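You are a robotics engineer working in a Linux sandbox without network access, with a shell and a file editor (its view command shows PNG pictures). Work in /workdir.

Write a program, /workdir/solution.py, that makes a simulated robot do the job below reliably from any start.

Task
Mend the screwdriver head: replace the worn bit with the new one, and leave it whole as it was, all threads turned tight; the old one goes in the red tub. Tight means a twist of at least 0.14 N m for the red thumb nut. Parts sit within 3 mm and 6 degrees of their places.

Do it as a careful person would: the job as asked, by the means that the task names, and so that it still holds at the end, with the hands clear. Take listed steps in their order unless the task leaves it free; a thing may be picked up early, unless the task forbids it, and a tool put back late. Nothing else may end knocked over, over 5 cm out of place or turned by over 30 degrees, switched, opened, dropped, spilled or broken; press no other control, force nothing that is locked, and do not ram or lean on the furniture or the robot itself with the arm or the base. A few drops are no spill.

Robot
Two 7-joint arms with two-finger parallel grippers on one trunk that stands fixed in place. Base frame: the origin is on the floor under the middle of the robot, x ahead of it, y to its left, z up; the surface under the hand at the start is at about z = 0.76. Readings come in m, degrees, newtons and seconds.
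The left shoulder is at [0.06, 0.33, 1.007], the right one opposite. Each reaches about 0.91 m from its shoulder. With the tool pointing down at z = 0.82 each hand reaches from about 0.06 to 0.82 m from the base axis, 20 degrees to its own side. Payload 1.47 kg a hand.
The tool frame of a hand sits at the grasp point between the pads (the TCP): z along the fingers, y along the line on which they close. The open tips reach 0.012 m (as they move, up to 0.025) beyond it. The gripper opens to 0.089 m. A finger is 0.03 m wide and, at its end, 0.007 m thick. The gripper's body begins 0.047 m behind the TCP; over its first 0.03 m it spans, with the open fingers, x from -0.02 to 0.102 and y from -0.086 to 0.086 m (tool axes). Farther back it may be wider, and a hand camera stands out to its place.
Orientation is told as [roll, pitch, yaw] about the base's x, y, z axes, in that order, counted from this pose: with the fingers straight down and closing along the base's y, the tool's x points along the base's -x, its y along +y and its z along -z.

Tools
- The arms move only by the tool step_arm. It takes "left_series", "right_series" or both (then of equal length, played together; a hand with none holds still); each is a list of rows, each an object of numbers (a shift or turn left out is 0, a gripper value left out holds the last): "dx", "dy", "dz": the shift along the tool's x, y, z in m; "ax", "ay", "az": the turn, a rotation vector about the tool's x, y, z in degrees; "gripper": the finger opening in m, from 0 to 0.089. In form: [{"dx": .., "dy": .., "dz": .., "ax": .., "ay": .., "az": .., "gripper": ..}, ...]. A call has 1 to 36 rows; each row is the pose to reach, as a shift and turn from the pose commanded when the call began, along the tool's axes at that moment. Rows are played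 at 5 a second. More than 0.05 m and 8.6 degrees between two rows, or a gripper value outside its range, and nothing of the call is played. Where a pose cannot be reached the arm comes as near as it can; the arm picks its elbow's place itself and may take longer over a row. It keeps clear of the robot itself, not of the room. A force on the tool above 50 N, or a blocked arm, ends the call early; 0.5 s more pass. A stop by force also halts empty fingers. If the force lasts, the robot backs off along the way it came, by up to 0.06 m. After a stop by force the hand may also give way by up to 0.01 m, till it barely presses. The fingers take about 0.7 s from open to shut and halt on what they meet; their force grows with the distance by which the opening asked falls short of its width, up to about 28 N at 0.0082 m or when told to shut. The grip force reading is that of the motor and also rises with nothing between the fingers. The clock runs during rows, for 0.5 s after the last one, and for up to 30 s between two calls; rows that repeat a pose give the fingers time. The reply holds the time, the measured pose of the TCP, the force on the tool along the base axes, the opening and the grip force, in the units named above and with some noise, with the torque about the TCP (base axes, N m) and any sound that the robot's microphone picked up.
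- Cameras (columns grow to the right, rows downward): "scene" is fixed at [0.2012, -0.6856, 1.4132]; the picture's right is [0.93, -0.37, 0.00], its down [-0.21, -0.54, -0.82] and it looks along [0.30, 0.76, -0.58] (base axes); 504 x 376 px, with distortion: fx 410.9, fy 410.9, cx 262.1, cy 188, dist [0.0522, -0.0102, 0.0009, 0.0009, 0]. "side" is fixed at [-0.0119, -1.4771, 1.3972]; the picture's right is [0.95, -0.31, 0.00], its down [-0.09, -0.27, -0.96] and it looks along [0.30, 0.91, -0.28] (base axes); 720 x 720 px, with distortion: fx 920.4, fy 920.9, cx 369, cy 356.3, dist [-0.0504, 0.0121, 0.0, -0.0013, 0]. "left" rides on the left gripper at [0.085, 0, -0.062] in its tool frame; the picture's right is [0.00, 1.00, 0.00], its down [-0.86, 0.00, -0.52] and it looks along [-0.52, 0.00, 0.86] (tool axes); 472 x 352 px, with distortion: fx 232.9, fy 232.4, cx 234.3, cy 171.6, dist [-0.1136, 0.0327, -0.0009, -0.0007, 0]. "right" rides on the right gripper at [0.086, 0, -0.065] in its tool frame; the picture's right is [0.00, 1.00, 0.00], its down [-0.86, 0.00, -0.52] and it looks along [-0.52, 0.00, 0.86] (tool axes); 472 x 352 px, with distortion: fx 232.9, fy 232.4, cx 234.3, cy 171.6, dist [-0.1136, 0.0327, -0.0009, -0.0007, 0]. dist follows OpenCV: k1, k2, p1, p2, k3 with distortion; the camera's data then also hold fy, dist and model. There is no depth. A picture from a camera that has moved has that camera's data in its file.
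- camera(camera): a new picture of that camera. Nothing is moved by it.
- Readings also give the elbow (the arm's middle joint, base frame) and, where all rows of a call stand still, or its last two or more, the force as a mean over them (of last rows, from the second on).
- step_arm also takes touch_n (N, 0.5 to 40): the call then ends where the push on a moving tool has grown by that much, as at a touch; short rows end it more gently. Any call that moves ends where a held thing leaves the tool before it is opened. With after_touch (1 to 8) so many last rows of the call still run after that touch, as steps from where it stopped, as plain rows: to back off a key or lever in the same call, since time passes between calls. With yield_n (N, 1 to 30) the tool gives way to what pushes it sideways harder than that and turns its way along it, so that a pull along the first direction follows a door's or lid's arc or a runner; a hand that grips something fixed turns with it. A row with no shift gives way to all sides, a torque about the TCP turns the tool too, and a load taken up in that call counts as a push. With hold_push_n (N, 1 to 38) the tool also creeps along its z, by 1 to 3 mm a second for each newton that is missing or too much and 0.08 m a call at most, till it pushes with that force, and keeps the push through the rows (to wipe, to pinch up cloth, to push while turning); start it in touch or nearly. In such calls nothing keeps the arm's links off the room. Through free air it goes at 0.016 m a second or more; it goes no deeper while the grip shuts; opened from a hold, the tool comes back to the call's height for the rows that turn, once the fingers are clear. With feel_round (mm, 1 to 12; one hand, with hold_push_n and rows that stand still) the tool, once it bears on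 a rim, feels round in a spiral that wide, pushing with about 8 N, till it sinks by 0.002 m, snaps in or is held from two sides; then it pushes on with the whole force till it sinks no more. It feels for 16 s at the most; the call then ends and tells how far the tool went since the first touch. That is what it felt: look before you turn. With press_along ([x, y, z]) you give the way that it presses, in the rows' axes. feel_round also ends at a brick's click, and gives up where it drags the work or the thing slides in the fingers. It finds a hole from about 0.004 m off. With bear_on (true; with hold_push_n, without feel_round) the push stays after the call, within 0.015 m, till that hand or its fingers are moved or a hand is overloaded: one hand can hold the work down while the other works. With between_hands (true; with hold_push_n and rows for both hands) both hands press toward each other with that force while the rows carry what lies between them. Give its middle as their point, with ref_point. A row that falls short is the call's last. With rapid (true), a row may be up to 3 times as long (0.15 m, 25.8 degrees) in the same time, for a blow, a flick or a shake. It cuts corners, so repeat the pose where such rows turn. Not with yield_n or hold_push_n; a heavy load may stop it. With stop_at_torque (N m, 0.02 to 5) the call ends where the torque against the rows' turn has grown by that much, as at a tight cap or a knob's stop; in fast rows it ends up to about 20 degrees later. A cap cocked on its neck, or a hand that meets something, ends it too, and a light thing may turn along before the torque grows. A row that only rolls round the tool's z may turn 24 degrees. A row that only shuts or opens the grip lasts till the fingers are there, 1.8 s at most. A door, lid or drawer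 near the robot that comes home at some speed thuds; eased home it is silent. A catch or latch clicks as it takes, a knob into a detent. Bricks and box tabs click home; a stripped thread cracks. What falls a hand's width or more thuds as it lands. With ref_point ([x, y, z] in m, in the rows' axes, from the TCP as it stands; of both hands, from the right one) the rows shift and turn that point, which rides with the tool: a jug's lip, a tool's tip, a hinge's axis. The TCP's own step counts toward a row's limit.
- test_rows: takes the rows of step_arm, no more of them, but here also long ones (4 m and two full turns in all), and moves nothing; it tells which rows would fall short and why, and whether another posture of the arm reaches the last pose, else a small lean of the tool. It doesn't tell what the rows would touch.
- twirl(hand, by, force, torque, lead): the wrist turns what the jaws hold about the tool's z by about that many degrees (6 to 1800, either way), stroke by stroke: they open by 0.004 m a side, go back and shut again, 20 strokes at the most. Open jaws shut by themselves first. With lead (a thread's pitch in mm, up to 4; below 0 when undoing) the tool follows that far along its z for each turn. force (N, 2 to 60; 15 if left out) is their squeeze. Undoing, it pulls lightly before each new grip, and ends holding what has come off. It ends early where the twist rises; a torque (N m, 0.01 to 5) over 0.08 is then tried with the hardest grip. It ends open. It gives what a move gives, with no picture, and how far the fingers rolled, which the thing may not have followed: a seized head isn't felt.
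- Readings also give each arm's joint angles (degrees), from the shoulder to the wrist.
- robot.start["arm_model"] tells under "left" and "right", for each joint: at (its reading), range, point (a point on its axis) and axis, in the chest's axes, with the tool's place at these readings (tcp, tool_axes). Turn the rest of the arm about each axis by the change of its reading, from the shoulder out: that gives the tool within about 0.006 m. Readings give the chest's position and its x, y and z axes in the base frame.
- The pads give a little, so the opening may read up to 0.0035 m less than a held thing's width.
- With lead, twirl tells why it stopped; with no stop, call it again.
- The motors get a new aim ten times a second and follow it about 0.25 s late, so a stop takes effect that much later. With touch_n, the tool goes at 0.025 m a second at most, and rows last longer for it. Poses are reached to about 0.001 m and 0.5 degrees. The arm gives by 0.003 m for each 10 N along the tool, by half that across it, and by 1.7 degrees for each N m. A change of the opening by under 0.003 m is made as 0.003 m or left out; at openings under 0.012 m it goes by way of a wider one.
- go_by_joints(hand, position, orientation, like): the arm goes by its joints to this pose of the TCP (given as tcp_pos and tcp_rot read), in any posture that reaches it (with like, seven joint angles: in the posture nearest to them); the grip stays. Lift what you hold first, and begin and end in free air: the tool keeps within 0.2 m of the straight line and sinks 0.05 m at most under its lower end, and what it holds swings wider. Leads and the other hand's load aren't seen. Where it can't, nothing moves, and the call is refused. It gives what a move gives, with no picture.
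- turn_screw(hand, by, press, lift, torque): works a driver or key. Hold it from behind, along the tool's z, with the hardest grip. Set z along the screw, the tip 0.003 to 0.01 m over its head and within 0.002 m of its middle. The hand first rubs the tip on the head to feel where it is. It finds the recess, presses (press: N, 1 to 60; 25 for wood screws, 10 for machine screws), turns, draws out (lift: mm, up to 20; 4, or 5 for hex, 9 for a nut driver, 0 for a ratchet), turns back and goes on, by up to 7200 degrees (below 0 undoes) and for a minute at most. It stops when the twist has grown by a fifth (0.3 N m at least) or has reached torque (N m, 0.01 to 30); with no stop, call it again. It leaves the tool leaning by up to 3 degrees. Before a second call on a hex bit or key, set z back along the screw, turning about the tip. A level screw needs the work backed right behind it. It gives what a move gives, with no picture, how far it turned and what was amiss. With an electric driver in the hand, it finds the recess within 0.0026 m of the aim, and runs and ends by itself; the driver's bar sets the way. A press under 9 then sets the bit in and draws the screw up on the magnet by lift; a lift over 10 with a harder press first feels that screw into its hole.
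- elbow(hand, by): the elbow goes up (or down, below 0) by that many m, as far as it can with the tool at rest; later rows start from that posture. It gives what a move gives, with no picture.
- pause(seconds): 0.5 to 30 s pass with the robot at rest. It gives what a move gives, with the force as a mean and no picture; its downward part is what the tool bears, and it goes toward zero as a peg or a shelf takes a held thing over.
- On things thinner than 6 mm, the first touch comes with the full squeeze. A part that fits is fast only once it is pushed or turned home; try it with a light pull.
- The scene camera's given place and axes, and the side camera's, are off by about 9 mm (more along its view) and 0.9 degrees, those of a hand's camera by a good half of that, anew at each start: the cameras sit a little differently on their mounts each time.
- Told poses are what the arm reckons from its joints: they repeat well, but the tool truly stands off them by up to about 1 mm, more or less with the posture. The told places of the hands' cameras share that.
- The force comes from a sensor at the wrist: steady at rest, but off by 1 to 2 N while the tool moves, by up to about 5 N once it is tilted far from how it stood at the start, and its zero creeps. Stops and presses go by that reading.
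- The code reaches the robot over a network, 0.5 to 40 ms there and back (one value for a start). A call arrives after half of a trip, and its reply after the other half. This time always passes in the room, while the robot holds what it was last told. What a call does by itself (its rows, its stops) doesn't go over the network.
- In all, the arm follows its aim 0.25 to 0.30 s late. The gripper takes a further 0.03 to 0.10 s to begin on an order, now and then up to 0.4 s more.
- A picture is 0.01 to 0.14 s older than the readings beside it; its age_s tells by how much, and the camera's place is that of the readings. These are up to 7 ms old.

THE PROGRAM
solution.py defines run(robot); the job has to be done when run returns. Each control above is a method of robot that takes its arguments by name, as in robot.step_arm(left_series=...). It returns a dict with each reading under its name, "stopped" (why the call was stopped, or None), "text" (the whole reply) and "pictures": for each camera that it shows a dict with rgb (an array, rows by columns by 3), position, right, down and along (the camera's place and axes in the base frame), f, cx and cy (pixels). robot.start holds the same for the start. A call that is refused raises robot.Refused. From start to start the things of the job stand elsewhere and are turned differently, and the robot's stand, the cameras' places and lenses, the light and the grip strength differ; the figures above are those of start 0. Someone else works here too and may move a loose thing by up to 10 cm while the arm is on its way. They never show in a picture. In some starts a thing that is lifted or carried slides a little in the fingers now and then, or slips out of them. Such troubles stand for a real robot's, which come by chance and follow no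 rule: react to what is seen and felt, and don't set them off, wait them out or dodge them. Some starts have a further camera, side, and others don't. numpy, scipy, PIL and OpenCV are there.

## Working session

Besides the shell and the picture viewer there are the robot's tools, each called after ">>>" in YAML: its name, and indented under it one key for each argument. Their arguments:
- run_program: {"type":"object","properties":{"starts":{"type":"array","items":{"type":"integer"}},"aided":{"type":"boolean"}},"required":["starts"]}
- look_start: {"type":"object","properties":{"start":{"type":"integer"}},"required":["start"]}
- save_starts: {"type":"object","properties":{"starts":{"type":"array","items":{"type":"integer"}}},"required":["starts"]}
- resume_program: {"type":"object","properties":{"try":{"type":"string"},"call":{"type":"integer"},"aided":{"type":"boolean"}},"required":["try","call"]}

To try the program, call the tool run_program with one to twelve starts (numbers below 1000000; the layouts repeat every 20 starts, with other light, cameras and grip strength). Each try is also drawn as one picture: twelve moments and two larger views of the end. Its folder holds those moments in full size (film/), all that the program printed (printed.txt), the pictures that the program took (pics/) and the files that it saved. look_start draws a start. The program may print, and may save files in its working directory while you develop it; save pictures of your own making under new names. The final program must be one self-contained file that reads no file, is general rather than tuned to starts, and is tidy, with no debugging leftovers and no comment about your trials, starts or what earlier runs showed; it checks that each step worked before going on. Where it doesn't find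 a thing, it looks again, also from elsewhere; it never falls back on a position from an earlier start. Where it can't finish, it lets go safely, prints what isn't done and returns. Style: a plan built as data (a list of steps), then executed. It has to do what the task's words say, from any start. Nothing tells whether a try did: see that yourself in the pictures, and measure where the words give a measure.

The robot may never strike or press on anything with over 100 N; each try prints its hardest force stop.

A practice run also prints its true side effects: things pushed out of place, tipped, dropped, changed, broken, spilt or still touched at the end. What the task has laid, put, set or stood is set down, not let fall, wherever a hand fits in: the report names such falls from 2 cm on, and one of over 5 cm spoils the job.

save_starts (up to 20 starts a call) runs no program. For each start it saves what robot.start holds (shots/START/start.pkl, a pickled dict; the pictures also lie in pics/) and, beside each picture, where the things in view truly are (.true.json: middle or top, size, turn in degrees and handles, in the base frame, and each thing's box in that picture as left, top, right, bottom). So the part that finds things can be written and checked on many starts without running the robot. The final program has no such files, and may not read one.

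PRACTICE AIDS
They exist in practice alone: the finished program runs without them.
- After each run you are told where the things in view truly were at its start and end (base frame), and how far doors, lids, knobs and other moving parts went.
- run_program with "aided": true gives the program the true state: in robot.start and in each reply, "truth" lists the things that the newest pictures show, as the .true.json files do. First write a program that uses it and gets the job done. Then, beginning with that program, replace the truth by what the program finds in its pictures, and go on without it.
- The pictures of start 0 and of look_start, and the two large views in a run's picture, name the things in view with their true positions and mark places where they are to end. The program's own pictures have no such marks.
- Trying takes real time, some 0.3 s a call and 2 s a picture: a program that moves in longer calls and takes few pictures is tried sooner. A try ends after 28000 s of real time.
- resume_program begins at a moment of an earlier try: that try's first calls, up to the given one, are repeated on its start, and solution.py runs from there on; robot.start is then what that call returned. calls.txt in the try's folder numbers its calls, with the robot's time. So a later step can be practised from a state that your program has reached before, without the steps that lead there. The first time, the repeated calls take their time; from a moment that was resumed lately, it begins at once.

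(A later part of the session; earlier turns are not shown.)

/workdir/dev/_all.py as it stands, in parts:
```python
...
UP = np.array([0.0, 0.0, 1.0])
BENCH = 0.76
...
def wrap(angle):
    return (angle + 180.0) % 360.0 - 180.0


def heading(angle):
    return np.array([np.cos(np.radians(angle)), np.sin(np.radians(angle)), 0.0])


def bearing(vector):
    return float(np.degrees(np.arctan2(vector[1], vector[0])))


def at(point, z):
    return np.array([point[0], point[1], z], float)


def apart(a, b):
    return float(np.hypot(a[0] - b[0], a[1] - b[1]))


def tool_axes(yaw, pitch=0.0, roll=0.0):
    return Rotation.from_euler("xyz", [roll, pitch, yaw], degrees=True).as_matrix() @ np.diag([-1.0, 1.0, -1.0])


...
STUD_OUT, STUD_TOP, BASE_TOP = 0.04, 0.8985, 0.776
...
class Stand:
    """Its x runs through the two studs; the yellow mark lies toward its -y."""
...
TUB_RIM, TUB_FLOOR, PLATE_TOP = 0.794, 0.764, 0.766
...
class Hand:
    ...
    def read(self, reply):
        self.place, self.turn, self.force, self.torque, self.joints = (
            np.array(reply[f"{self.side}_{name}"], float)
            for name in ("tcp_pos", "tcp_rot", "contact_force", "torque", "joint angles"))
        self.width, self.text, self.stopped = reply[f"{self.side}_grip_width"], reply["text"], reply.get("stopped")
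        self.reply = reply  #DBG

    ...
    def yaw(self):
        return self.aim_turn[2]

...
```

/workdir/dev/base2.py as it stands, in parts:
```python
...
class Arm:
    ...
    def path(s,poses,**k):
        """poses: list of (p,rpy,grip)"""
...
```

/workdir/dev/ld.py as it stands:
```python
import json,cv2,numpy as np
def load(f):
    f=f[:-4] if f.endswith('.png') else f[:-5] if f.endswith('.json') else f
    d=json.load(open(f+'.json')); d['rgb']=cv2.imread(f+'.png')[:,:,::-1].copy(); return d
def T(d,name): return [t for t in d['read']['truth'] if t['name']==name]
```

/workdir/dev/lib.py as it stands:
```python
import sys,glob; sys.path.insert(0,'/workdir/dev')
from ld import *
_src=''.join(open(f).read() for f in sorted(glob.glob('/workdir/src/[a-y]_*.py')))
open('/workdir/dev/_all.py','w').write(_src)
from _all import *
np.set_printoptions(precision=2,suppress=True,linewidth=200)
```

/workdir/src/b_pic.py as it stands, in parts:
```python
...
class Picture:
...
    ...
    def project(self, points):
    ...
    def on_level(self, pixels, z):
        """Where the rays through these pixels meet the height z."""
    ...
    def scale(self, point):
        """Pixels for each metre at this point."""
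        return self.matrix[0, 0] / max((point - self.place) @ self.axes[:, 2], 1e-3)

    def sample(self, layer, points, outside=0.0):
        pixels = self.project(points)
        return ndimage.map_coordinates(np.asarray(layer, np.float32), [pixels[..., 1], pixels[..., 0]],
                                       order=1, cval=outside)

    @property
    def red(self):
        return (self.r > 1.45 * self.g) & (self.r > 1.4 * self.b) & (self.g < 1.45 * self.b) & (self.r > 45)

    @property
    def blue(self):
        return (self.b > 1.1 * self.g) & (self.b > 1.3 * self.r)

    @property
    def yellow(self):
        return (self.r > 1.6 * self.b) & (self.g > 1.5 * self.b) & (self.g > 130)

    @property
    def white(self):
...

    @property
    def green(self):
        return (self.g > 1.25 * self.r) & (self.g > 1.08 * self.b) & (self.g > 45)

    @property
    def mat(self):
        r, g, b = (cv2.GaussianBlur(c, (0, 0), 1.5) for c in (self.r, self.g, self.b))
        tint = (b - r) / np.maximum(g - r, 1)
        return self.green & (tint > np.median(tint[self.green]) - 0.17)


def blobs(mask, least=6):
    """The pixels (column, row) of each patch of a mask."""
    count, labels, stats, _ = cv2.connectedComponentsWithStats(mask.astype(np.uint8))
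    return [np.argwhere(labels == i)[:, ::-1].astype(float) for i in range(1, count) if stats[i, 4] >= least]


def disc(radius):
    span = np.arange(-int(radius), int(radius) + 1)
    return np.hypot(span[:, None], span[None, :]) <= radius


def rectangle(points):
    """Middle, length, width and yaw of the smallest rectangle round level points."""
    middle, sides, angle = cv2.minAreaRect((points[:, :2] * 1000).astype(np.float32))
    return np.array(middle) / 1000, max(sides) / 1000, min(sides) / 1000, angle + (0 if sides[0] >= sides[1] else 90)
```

View /workdir/m.png

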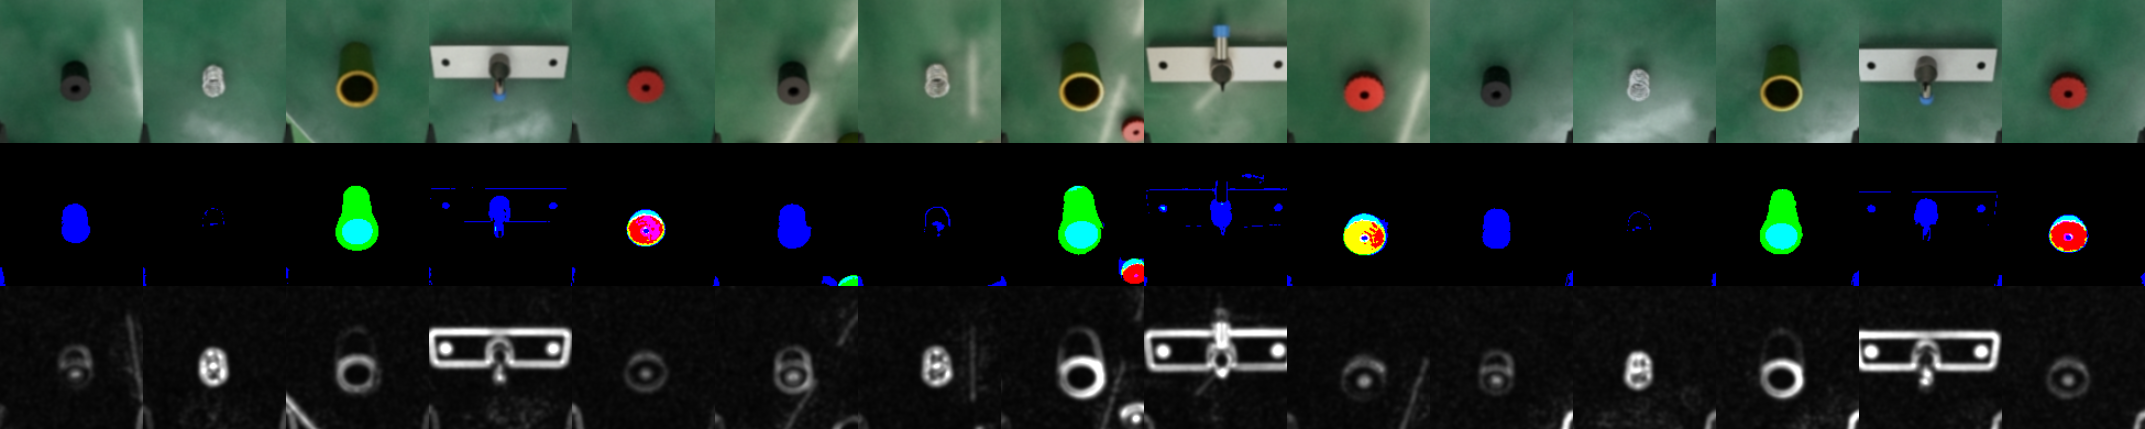

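View /workdir/m2.png

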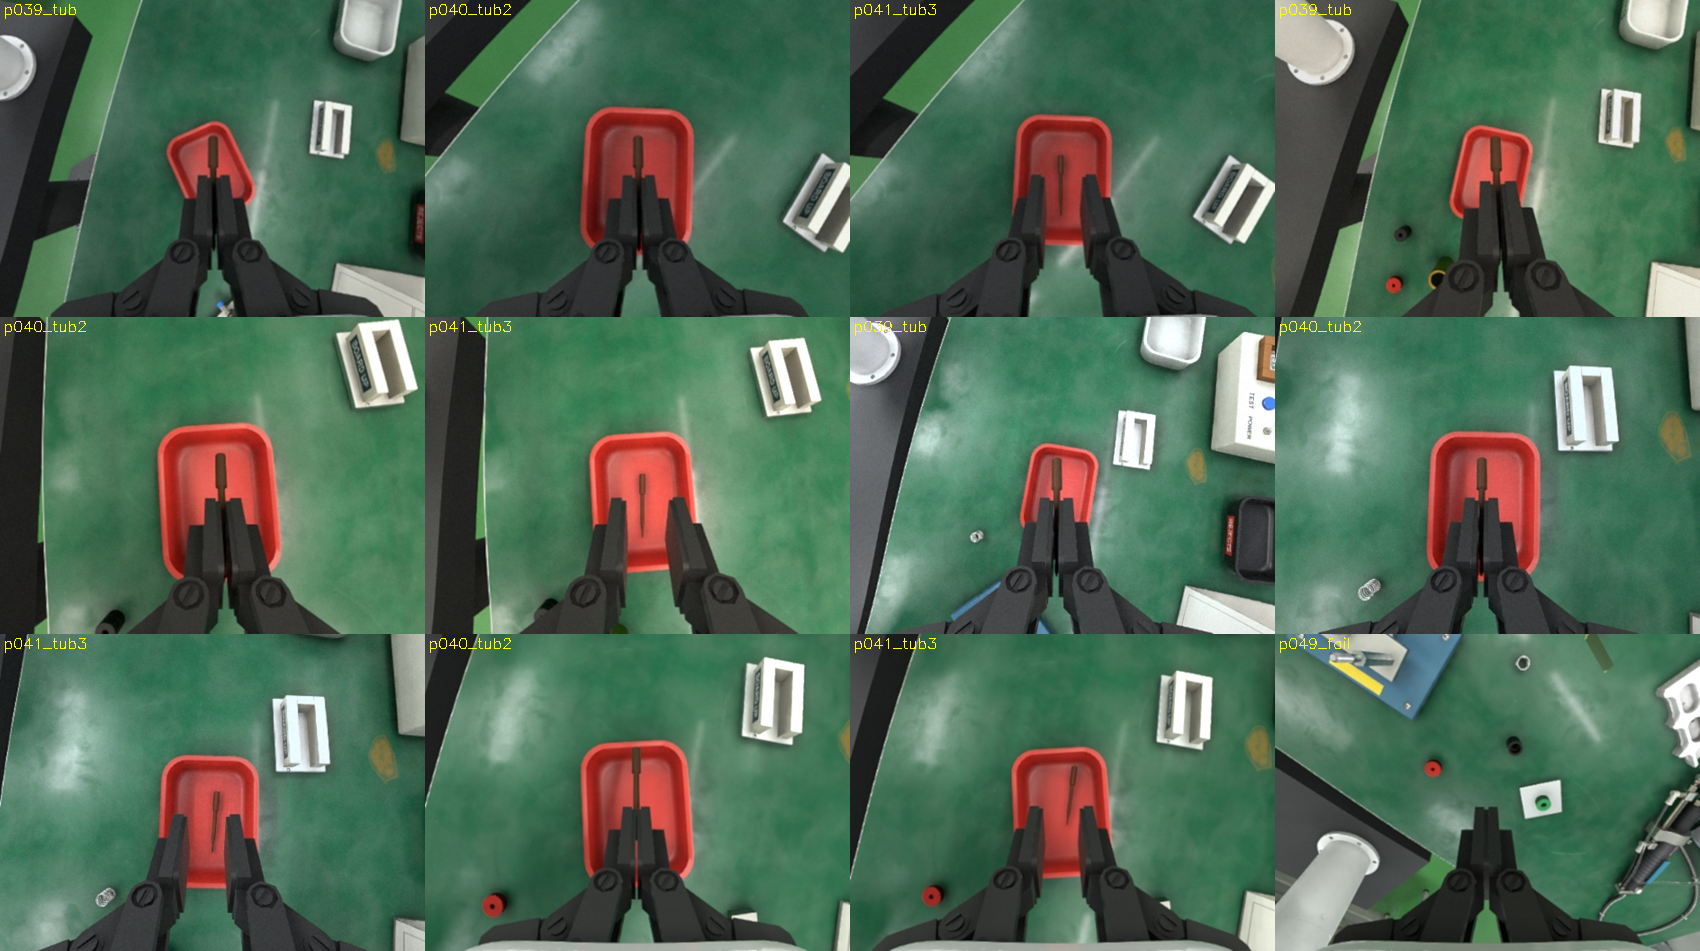

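```bash
cd /workdir; cat > dev/t6.py <<'E'
from lib import *
# blue cap position in the stand frame
A=[];B=[]
for f in sorted(glob.glob('runs/012_start[478]/p*_cal.json')):
    d=load(f); e=json.load(open(sorted(glob.glob(f[:f.rindex('/')]+'/p*held_first*.json'))[0]))
    p=Picture(d,np.array(e['mount'])); st=Stand(np.array(e['stand'][:2]),e['stand'][2])
    m=(p.b>1.25*p.g)&(p.b>1.7*p.r)&(p.b>150)
    g=p.project(st.point(0,-0.027,0.9))
    bl=[b for b in blobs(m,60) if np.linalg.norm(b.mean(0)-g)<15 and len(b)<400]
    if not bl: continue
    q=p.on_level(bl[0].mean(0),0.9); r=q-p.place; r/=np.linalg.norm(r)
    R=np.array([heading(st.yaw),heading(st.yaw+90),UP]); r=R@r; o=R@(p.place-at(st.middle,0))
    M=np.eye(3)-np.outer(r,r); A.append(M); B.append(M@o)
print(len(A),np.linalg.lstsq(np.vstack(A),np.concatenate(B),rcond=None)[0]*1000)
E
python3 dev/t6.py
python3 - <<'E'
s=open('/workdir/src/b_pic.py').read()
a=s.index("    @property\n    def mat(self)")
s=s[:a]+'''    @property
    def warm(self):
        return self.r - self.b > 0.1 * (self.r + self.b)

    @property
    def black(self):
        return (self.g < 42) | ((self.g < 125) & (self.r > 0.85 * self.g) & (self.r < 1.3 * self.g) & (self.b > 0.75 * self.g))

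    @property
    def glint(self):
        """Small and lighter than what is round it."""
        light = cv2.morphologyEx(self.r, cv2.MORPH_TOPHAT, disc(14).astype(np.uint8))
        return ndimage.binary_closing((light > 50) & (self.r > 0.8 * self.g) & (self.r < 1.25 * self.g), disc(2))

    @property
    def wiry(self):
        detail = cv2.GaussianBlur(np.abs(cv2.GaussianBlur(self.r, (0, 0), 0.5) - cv2.GaussianBlur(self.r, (0, 0), 1.5)), (0, 0), 1.5)
        return ndimage.binary_erosion(ndimage.binary_fill_holes(detail > 5), disc(2))

'''+s[a:]
a=s.index("def blobs"); b=s.index("def disc")
s=s[:a]+'''def blobs(mask, least=6):
    """The pixels (column, row) of each patch of a mask."""
    count, labels, stats, _ = cv2.connectedComponentsWithStats(mask.astype(np.uint8))
    return [np.argwhere(labels[top:top + rows, left:left + columns] == i)[:, ::-1] + np.array([left, top], float)
            for i, (left, top, columns, rows, area) in enumerate(stats) if i and area >= least]


'''+s[b:]
open('/workdir/src/b_pic.py','w').write(s)
E
cat > src/e_parts.py <<'E'

# ---------------------------------------------------------------- the parts

@dataclass
class Sighting:
    """How a loose part rests: its middle, the way to its top end, and for the yoke its yaw."""
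    middle: np.ndarray
    axis: np.ndarray
    yaw: float = 0.0
    fit: float = 0.0

    @property
    def lying(self):
        return abs(self.axis[2]) < 0.5


@dataclass
class Part:
    name: str
    kind: str
    looks: tuple      # the masks of a Picture that show it
    radius: float
    height: float
    seat: float       # height of its foot on the stand
    entry: float      # height at which its foot meets what it goes on or in
    grip: float       # height of the TCP over its foot when it is held
    width: float      # what the jaws read on it
    shoulder: tuple   # jaw opening with which the fingertips land on it, and how far over its foot
    out: float = 0.0  # where it sits along the stand
    where: str = "stand"  # or "bush", "hand", "bench", "tub"
    seen: Sighting = None


def make_parts():
    nut = ("nut", ("red",), 0.0108, 0.012, 0.885, 0.899, 0.027, 0.0213, (0.008, 0.012))
    bit = ("bit", ("warm",), 0.0027, 0.068, 0.825, 0.839, 0.05, 0.004, (0.0, 0.068))
    parts = (Part("first nut", *nut, out=STUD_OUT),
             Part("second nut", *nut, out=-STUD_OUT),
             Part("yoke", "yoke", ("blue",), 0.052, 0.048, 0.873, 0.899, 0.04, 0.016, (0.03, 0.012)),
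             Part("barrel", "barrel", ("warm",), 0.0128, 0.05, 0.823, 0.893, 0.042, 0.0248, (0.017, 0.05)),
             Part("spring", "spring", ("glint", "wiry"), 0.007, 0.019, 0.851, 0.893, 0.0275, 0.0135, (0.008, 0.019)),
             Part("collar", "collar", ("black",), 0.0094, 0.022, 0.829, 0.893, 0.0275, 0.0184, (0.008, 0.022)),
             Part("worn bit", *bit),
             Part("new bit", *bit, where="bush"))
    return {part.name: part for part in parts}


def hull(pixels):
    return cv2.convexHull(np.asarray(pixels, np.float32))


def hull_middle(polygon):
    moments = cv2.moments(polygon)
    return np.array([moments["m10"], moments["m01"]]) / max(moments["m00"], 1e-6)


def outline(picture, part, middle, axis):
    """How a round part shows in a picture."""
    across = np.cross(axis, UP) if abs(axis[2]) < 0.5 else heading(0)
    turns = np.linspace(0, 2 * np.pi, 20, endpoint=False)[:, None]
    ring = middle + part.radius * (np.cos(turns) * across + np.sin(turns) * np.cross(axis, across))
    return hull(picture.project(np.vstack([ring + axis * part.height / 2, ring - axis * part.height / 2])))


def fit_round(part, views, level):
    """The resting pose that best explains a part's outlines; views are (picture, outline)."""
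    def attempt(axis):
        z = level + (part.height / 2 if axis[2] else part.radius)
        middles = []
        for picture, shape in views:
            target = picture.on_level(hull_middle(shape), z)
            middles.append(2 * target - picture.on_level(hull_middle(outline(picture, part, target, axis)), z))
        middle, fits = np.mean(middles, axis=0), []
        for picture, shape in views:
            model = outline(picture, part, middle, axis)
            shared = max(cv2.intersectConvexConvex(model, shape)[0], 0.0)
            fits.append(shared / (cv2.contourArea(model) + cv2.contourArea(shape) - shared))
        return Sighting(middle, axis, fit=float(np.mean(fits)))

    def best(sightings):
        return max(sightings, key=lambda sighting: sighting.fit)

    lying = best(attempt(heading(angle)) for angle in range(0, 180, 10))
    lying = best(attempt(heading(bearing(lying.axis) + angle)) for angle in np.arange(-6, 6.1, 1.5))
    upright = attempt(UP)
    fit_round.debug = (upright.fit, lying.fit)  #DBG
    return upright if upright.fit > lying.fit - 0.02 else lying


def spot_part(picture, part, level_at):
    """All that may be this part in a picture, as (sighting, outline, pixels)."""
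    found = []
    corners = np.array([(-0.4, -0.4), (-0.4, 0.4), (0.4, -0.4), (0.4, 0.4)])
    for look in part.looks:
        mask = getattr(picture, look)
        if part.kind != "bit":
            mask = ndimage.binary_opening(ndimage.binary_fill_holes(mask), disc(1))
        for blob in blobs(mask, 12):
            rough = picture.on_level(blob.mean(0), BENCH + 0.012)
            level, area = level_at(rough), len(blob) / picture.scale(rough) ** 2
            if level is None or (look == "warm" and picture.red[tuple(blob.T[::-1].astype(int))].mean() > 0.6 and part.kind != "bit"):
                continue
            if part.kind == "yoke":
                if 1.5e-5 < area < 2.5e-4:
                    found.append((Sighting(picture.on_level(blob.mean(0), level + 0.025), UP, fit=0.8), None, blob))
                continue
            shape = hull((blob[:, None] + corners).reshape(-1, 2))
            faces = (np.pi * part.radius ** 2, 2 * part.radius * part.height)
            if 0.4 * min(faces) < area < 2.5 * sum(faces) and len(blob) > 0.55 * cv2.contourArea(shape):
                sighting = fit_round(part, [(picture, shape)], level)
                if sighting.fit > (0.45 if part.kind == "bit" else 0.62):
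                    found.append((sighting, shape, blob))
    return found


def fit_yoke(pictures, near, level):
    """The yoke, flat on its plate: two dark holes, and the blue cap to one side of them."""
    poses = []
    for picture in pictures:
        ground = cv2.morphologyEx(picture.b, cv2.MORPH_CLOSE, disc(7).astype(np.uint8))
        depth = np.where(ground > 105, 1 - picture.b / ground, 0)
        holes = []
        for blob in blobs(depth > 0.4, 4):
            point = picture.on_level(np.average(blob, axis=0, weights=depth[tuple(blob.T[::-1].astype(int))]), level + 0.012)
            if apart(point, near) < 0.08 and 0.5e-5 < len(blob) / picture.scale(point) ** 2 < 5e-5:
                holes.append(point)
        for a, b in itertools.permutations(holes, 2):
            yoke = Stand((a + b) / 2, bearing(a - b))
            cap = picture.sample(picture.blue, yoke.point(0, np.linspace(-0.031, -0.026, 4), level + 0.029)).max()
            if abs(apart(a, b) - 2 * STUD_OUT) < 0.0016 and cap > 0.5:
                poses.append((yoke.middle, heading(yoke.yaw)))
    if not poses or np.ptp([np.r_[middle, 0.04 * way] for middle, way in poses], axis=0).max() > 0.003:
        return None
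    middle, way = np.mean(poses, axis=0)
    return Sighting(at(middle, level + 0.024), UP, bearing(way), 1.0)


def bore_up(pictures, part, sighting):
    """Whether the standing collar shows its wide bore in place of the small hole."""
    turns = np.array([heading(angle) for angle in range(0, 360, 20)])
    top = sighting.middle + UP * part.height / 2
    inner, outer = (np.array([np.median(picture.sample(picture.r, top + radius * turns)) for picture in pictures])
                    for radius in (0.0048, 0.0078))
    bore_up.debug = inner / outer  #DBG
    return np.mean(inner / outer) < 0.62


def bit_in_tub(picture, middle, yaw):
    """Whether a thin dark thing lies on the tub's floor."""
    ground = cv2.morphologyEx(picture.r, cv2.MORPH_CLOSE, disc(5).astype(np.uint8))
    for blob in blobs((picture.r < 0.8 * ground) & (ground > 90), 25):
        centre, length, width, _ = rectangle(picture.on_level(blob, TUB_FLOOR + 0.003))
        off = at(centre - middle, 0)
        if length > 0.035 and width < 0.015 and abs(off @ heading(yaw)) < 0.05 and abs(off @ heading(yaw + 90)) < 0.036:
            return True
    return False

E
cat > dev/t7.py <<'E'
from lib import *
import time,os
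parts=make_parts()
key={'nut':'first nut','yoke':'yoke','barrel':'barrel','spring':'spring','collar':'collar'}
from collections import defaultdict
for k,n in key.items():
  E=[]
  for f in sorted(glob.glob(f'runs/012_start*/p*find_*{k}.json')+glob.glob(f'runs/012_start*/p*put_*{k}.json')):
    d=load(f); p=Picture(d,np.array(d['mount'])); tcp=d['read']['right_tcp_pos']
    t=min([t for t in d['read']['truth'] if k in t['name']],key=lambda t:apart(t['centre'],tcp)); c=np.array(t['centre'])
    if k=='yoke': c=c+0.0087*heading(t['yaw']+90)
    t0=time.time(); F=spot_part(p,parts[n],lambda q:BENCH)
    if k=='yoke':
        s=fit_yoke([p],c,BENCH); E.append('%s%d %s'%(os.path.basename(f)[5],len(F),s and (((s.middle-c)[:2]*1000).round(1),round(wrap(s.yaw-t['yaw']),1)))); continue
    N=[x for x in F if apart(x[0].middle,c)<0.01]
    if not N: E.append(f+' MISS'); continue
    s,sh,b=max(N,key=lambda x:x[0].fit); fit_round(parts[n],[(p,sh)],BENCH)
    R=tool_axes(d['read']['right_tcp_rot'][2]); e=(R.T@(s.middle-c))[:2]*1000
    if k=='collar': bore_up([p],parts[n],s)
    E.append('%s%d/%d %.1f,%.1f u%.2f l%.2f%s'%(os.path.basename(f)[5],len(N),len(F),*e,*fit_round.debug,' b%.2f'%bore_up.debug[0] if k=='collar' else ''))
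  print(k,round(time.time()-t0,2),' | '.join(E))
for f in sorted(glob.glob('runs/012_start*/p*tub[23].json')):
    d=load(f); t=T(d,'red tub')[0]; print(f[-9:],bit_in_tub(Picture(d,np.array(d['mount'])),np.array(t['centre'][:2]),t['yaw']),end=' ')
E
mv src/h_job.py dev/h_job_v1.py; python3 dev/t7.py
```

```text
10 [ -0.06 -25.82 891.3 ]
nut 0.05 p1/3 0.1,0.3 u0.81 l0.88 | p1/1 0.8,-0.0 u0.84 l0.89 | p1/1 -0.5,-0.1 u0.84 l0.89 | p1/1 -0.9,-0.3 u0.81 l0.88 | p1/1 0.1,0.1 u0.83 l0.88 | p1/1 0.1,-0.2 u0.83 l0.90 | f1/1 -0.4,0.0 u0.82 l0.90 | f1/1 0.1,-0.2 u0.85 l0.92 | p1/1 -0.1,-0.3 u0.85 l0.89 | p1/2 -0.1,-0.6 u0.84 l0.89 | p1/1 0.7,-0.2 u0.81 l0.88 | p1/2 0.9,-0.7 u0.82 l0.88 | f1/2 -0.6,-1.0 u0.82 l0.89 | f1/1 -1.4,0.7 u0.84 l0.90 | p1/1 0.5,0.1 u0.83 l0.89 | p1/1 -0.1,-0.5 u0.83 l0.88 | f1/1 0.4,-0.1 u0.83 l0.89 | f1/1 -0.2,-0.3 u0.86 l0.90
yoke 0.03 p1 None | p4 (array([ 0.7, -0.4]), 0.1) | p2 (array([-0.5, -0.5]), -0.2) | f1 None | p1 (array([-0. ,  0.3]), -0.3) | p2 (array([-1.7,  0.3]), -0.1) | f1 (array([-1.2,  0.1]), 0.0) | p3 None | f2 None
barrel 0.08 p1/1 -1.9,-0.1 u0.94 l0.79 | p1/1 -2.1,0.5 u0.93 l0.77 | p1/1 -2.7,-0.3 u0.93 l0.77 | f1/1 -2.8,0.0 u0.92 l0.75 | p1/1 -2.3,-0.1 u0.93 l0.78 | p1/1 -2.2,-1.0 u0.94 l0.77 | f1/1 -2.4,-1.1 u0.93 l0.76 | p1/1 -2.0,0.5 u0.91 l0.76 | f1/1 -2.6,0.4 u0.90 l0.74
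spring 0.22 p2/6 -0.4,-0.5 u0.94 l0.91 | p2/3 -1.3,0.8 u0.94 l0.83 | p2/3 -1.2,0.0 u0.94 l0.83 | f2/6 -0.6,0.1 u0.93 l0.82 | p2/9 -0.5,-0.3 u0.91 l0.82 | p2/3 -1.3,-1.0 u0.92 l0.86 | f2/2 -0.9,-1.0 u0.94 l0.85 | p1/2 -0.2,0.1 u0.95 l0.85 | f2/3 -0.5,0.2 u0.96 l0.87
collar 0.08 p1/2 -0.3,0.5 u0.95 l0.87 b1.03 | p1/2 0.3,0.6 u0.93 l0.86 b1.01 | f1/1 0.8,0.4 u0.92 l0.84 b1.02 | p1/1 0.7,0.3 u0.95 l0.89 b1.01 | f1/3 -0.3,-0.4 u0.93 l0.84 b1.03 | p1/2 -3.6,0.8 u0.78 l0.79 b0.93 | p1/3 -1.9,-0.3 u0.95 l0.87 b1.00 | f1/2 -1.3,-0.2 u0.95 l0.87 b1.06 | p1/1 -0.1,0.7 u0.95 l0.88 b1.02 | f1/2 0.0,0.9 u0.94 l0.87 b1.02
tub2.json True tub3.json True tub2.json True tub3.json True tub2.json False tub3.json True tub2.json True tub3.json True 
```

```bash
cd /workdir; ls; ls src dev; cat dev/mk.sh; cat src/a_head.py src/b_pic.py src/c_stand.py
```

```text
__pycache__
all_scene.png
dev
lay.py
m.png
m2.png
m3.png
pics
runs
shots
solution.py
src
start0
dev:
_all.py
base.py
base2.py
e1.py
e10.py
e2.py
e3.py
e4.py
e5.py
e6.py
e7.py
e8.py
e9.py
h_job_v1.py
ld.py
lib.py
mk.sh
mont.py
ortho.py
slides.py
t1.py
t2.py
t3.py
t4.py
t5.py
t6.py
t7.py
x1.py

src:
a_head.py
b_pic.py
c_stand.py
d_bench.py
e_parts.py
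f_hand.py
z_dbg.py
#!/bin/bash
cd /workdir; cat src/[a-z]_*.py > solution.py; python3 -m py_compile solution.py && echo built
"""Mend the screwdriver head: take it apart, swap the worn bit for the new one, build it up again.

The right arm does the work and finds everything with its own camera.
Lengths are in metres, angles in degrees, forces in newtons, all in the base frame.
"""
import itertools
from dataclasses import dataclass

import cv2
import numpy as np
from scipy import ndimage
from scipy.optimize import least_squares
from scipy.spatial.transform import Rotation

UP = np.array([0.0, 0.0, 1.0])
BENCH = 0.76


class Trouble(Exception):
    """A step did not give what it should."""


def wrap(angle):
    return (angle + 180.0) % 360.0 - 180.0


def heading(angle):
    return np.array([np.cos(np.radians(angle)), np.sin(np.radians(angle)), 0.0])


def bearing(vector):
    return float(np.degrees(np.arctan2(vector[1], vector[0])))


def at(point, z):
    return np.array([point[0], point[1], z], float)


def apart(a, b):
    return float(np.hypot(a[0] - b[0], a[1] - b[1]))


def tool_axes(yaw, pitch=0.0, roll=0.0):
    return Rotation.from_euler("xyz", [roll, pitch, yaw], degrees=True).as_matrix() @ np.diag([-1.0, 1.0, -1.0])


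# ---------------------------------------------------------------- pictures

MAT_LEVEL = 105.0


class Picture:
    """A hand camera picture, as bright as any other on the mat, with its geometry."""

    def __init__(self, data, mount):
        self.data = data
        self.matrix = np.array([[data["f"], 0, data["cx"]], [0, data.get("fy", data["f"]), data["cy"]], [0, 0, 1.0]])
        self.dist = np.array(data.get("dist", np.zeros(5)), float)
        self.remount(mount)
        rgb = cv2.GaussianBlur(np.asarray(data["rgb"], np.float32), (0, 0), 0.6)
        r, g, b = np.moveaxis(rgb, -1, 0)
        mat = (g > 1.3 * r) & (g > 1.1 * b) & (b > 1.1 * r) & (g > 40)
        if mat.sum() > 2000:
            rgb *= MAT_LEVEL / np.median(g[mat])
        self.rgb = rgb
        self.r, self.g, self.b = np.moveaxis(rgb + 4.0, -1, 0)
        self.shape = self.r.shape

    def remount(self, mount):
        """Correct the told camera place by a shift and a turn in the camera's own axes."""
        told = np.array([self.data["right"], self.data["down"], self.data["along"]], float).T
        self.place = np.array(self.data["position"], float) + told @ mount[:3]
        self.axes = told @ Rotation.from_rotvec(mount[3:]).as_matrix()

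    def project(self, points):
        local = (np.asarray(points, float) - self.place) @ self.axes
        depth = np.maximum(local[..., 2], 1e-3)
        x, y = local[..., 0] / depth, local[..., 1] / depth
        k1, k2, p1, p2, k3 = self.dist
        r2 = np.minimum(x * x + y * y, 3.0)
        gain = 1 + r2 * (k1 + r2 * (k2 + r2 * k3))
        u = x * gain + 2 * p1 * x * y + p2 * (r2 + 2 * x * x)
        v = y * gain + 2 * p2 * x * y + p1 * (r2 + 2 * y * y)
        return np.stack([u, v], -1) * self.matrix.diagonal()[:2] + self.matrix[:2, 2]

    def on_level(self, pixels, z):
        """Where the rays through these pixels meet the height z."""
        pixels = np.asarray(pixels, float)
        flat = cv2.undistortPointsIter(pixels.reshape(-1, 1, 2), self.matrix, self.dist, None, None,
                                       (cv2.TERM_CRITERIA_COUNT, 20, 0))[:, 0]
        rays = np.c_[flat, np.ones(len(flat))] @ self.axes.T
        reach = (z - self.place[2]) / np.minimum(rays[:, 2], -0.05)
        return (self.place + rays * reach[:, None]).reshape(pixels.shape[:-1] + (3,))

    def scale(self, point):
        """Pixels for each metre at this point."""
        return self.matrix[0, 0] / max((point - self.place) @ self.axes[:, 2], 1e-3)

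    def sample(self, layer, points, outside=0.0):
        pixels = self.project(points)
        return ndimage.map_coordinates(np.asarray(layer, np.float32), [pixels[..., 1], pixels[..., 0]],
                                       order=1, cval=outside)

    @property
    def red(self):
        return (self.r > 1.45 * self.g) & (self.r > 1.4 * self.b) & (self.g < 1.45 * self.b) & (self.r > 45)

    @property
    def blue(self):
        return (self.b > 1.1 * self.g) & (self.b > 1.3 * self.r)

    @property
    def yellow(self):
        return (self.r > 1.6 * self.b) & (self.g > 1.5 * self.b) & (self.g > 130)

    @property
    def white(self):
        return (self.rgb.min(-1) > 150) & (self.r > 0.85 * self.g)

    @property
    def green(self):
        return (self.g > 1.25 * self.r) & (self.g > 1.08 * self.b) & (self.g > 45)

    @property
    def warm(self):
        return self.r - self.b > 0.1 * (self.r + self.b)

    @property
    def black(self):
        return (self.g < 42) | ((self.g < 125) & (self.r > 0.85 * self.g) & (self.r < 1.3 * self.g) & (self.b > 0.75 * self.g))

    @property
    def glint(self):
        """Small and lighter than what is round it."""
        light = cv2.morphologyEx(self.r, cv2.MORPH_TOPHAT, disc(14).astype(np.uint8))
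        return ndimage.binary_closing((light > 50) & (self.r > 0.8 * self.g) & (self.r < 1.25 * self.g), disc(2))

    @property
    def wiry(self):
        detail = cv2.GaussianBlur(np.abs(cv2.GaussianBlur(self.r, (0, 0), 0.5) - cv2.GaussianBlur(self.r, (0, 0), 1.5)), (0, 0), 1.5)
        return ndimage.binary_erosion(ndimage.binary_fill_holes(detail > 5), disc(2))

    @property
    def mat(self):
        r, g, b = (cv2.GaussianBlur(c, (0, 0), 1.5) for c in (self.r, self.g, self.b))
        tint = (b - r) / np.maximum(g - r, 1)
        return self.green & (tint > np.median(tint[self.green]) - 0.17)


def blobs(mask, least=6):
    """The pixels (column, row) of each patch of a mask."""
    count, labels, stats, _ = cv2.connectedComponentsWithStats(mask.astype(np.uint8))
    return [np.argwhere(labels[top:top + rows, left:left + columns] == i)[:, ::-1] + np.array([left, top], float)
            for i, (left, top, columns, rows, area) in enumerate(stats) if i and area >= least]


def disc(radius):
    span = np.arange(-int(radius), int(radius) + 1)
    return np.hypot(span[:, None], span[None, :]) <= radius


def rectangle(points):
    """Middle, length, width and yaw of the smallest rectangle round level points."""
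    middle, sides, angle = cv2.minAreaRect((points[:, :2] * 1000).astype(np.float32))
    return np.array(middle) / 1000, max(sides) / 1000, min(sides) / 1000, angle + (0 if sides[0] >= sides[1] else 90)


# ---------------------------------------------------------------- the service stand

STUD_OUT, STUD_TOP, BASE_TOP = 0.04, 0.8985, 0.776
SCREWS = [(x * 0.062, y * 0.042, 0.7775) for x in (-1, 1) for y in (-1, 1)]
MARK = (0.0, -0.043, BASE_TOP)


@dataclass
class Stand:
    """Its x runs through the two studs; the yellow mark lies toward its -y."""
    middle: np.ndarray
    yaw: float

    def point(self, x, y, z):
        x, y, z = (np.asarray(v, float)[..., None] for v in np.broadcast_arrays(x, y, z))
        return at(self.middle, 0) + x * heading(self.yaw) + y * heading(self.yaw + 90) + z * UP


def find_stand(pictures):
    """Two red nuts, the studs' distance apart, over a blue base."""
    best, best_score = None, 0.3
    x, y = np.meshgrid(np.linspace(-0.07, 0.07, 15), np.linspace(-0.05, 0.05, 11))
    for picture in pictures:
        nuts = []
        for blob in blobs(picture.red, 40):
            middle, length, width, _ = rectangle(picture.on_level(blob, 0.892))
            if 0.015 < width and length < 0.036:
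                nuts.append(middle)
        for a, b in itertools.combinations(nuts, 2):
            if abs(apart(a, b) - 2 * STUD_OUT) < 0.008:
                stand = Stand((a + b) / 2, bearing(a - b))
                score = picture.sample(picture.blue, stand.point(x, y, BASE_TOP)).mean()
                if score > best_score:
                    best, best_score = stand, score
    return best


def pale_dot(picture, ground, contrast, point, radius, search):
    """The middle pixel of a small pale dot that a coloured ground surrounds, near where a point shows."""
    guess, scale = picture.project(point), picture.scale(point)
    found = []
    for blob in blobs(ndimage.binary_fill_holes(ground) & ~ground, 2):
        off = np.linalg.norm(blob.mean(0) - guess)
        if off < search * scale and 0.25 < len(blob) / (np.pi * (radius * scale) ** 2) < 2.5:
            found.append((off, *blob.mean(0)))
    if not found:
        return None
    middle = np.array(min(found)[1:])
    rows, columns = np.indices(picture.shape)
    for _ in range(2):
        reach = np.hypot(columns - middle[0], rows - middle[1]) - radius * scale
        inner, ring = reach < 1.5, (reach >= 1.5) & (reach < 3)
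        level = np.median(contrast[ring])
        weight = np.clip((level - contrast[inner]) / level - 0.15, 0, 0.55)
        middle = np.array([columns[inner], rows[inner]]) @ weight / max(weight.sum(), 1e-6)
    return middle


def calibrate(pictures, stand):
    """Fit the stand's place and the camera's seat on the hand to views from all round."""
    along = np.linspace(-0.02, 0.02, 5)
    yellow = [sum(p.sample(ndimage.binary_dilation(p.yellow, disc(5)), stand.point(along, side * MARK[1], MARK[2])).sum()
                  for p in pictures) for side in (1, -1)]
    yaw = stand.yaw + (180 if yellow[1] > yellow[0] else 0)
    state = np.r_[stand.middle, np.radians(yaw), np.zeros(6)]

    def unpack(values):
        for picture in pictures:
            picture.remount(values[3:])
        return Stand(values[:2], float(np.degrees(values[2])))

    def misses(values, sightings):
        guess = unpack(values)
        return np.array([picture.project(guess.point(*spot)) - pixel for picture, spot, pixel in sightings])

    def cost(values, sightings):
        return np.r_[misses(values, sightings).ravel(), values[3:6] / 0.02, values[6:] / 0.04]

    for search in (0.02, 0.004):
        guess, sightings = unpack(state), []
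        for picture in pictures:
            redness = (picture.r - picture.g) / (picture.r + picture.g)
            blueness = (picture.b - picture.r) / (picture.b + picture.r)
            marks = [((x, 0, STUD_TOP), picture.red, redness, 0.0025) for x in (-STUD_OUT, STUD_OUT)]
            marks += [(spot, picture.blue, blueness, 0.004) for spot in SCREWS]
            for spot, ground, contrast, radius in marks:
                pixel = pale_dot(picture, ground, contrast, guess.point(*spot), radius, search)
                if pixel is not None:
                    sightings.append((picture, spot, pixel))
        if len(sightings) < 10:
            raise Trouble("too little of the stand can be made out")
        state = least_squares(cost, state, args=(sightings,), loss="soft_l1", f_scale=0.5, x_scale=0.01).x
    if np.median(np.linalg.norm(misses(state, sightings), axis=1)) > 1.2:
        raise Trouble("the views of the stand do not agree")
    calibrate.debug = (sightings, misses(state, sightings))  #DBG
    return unpack(state), state[3:]
```

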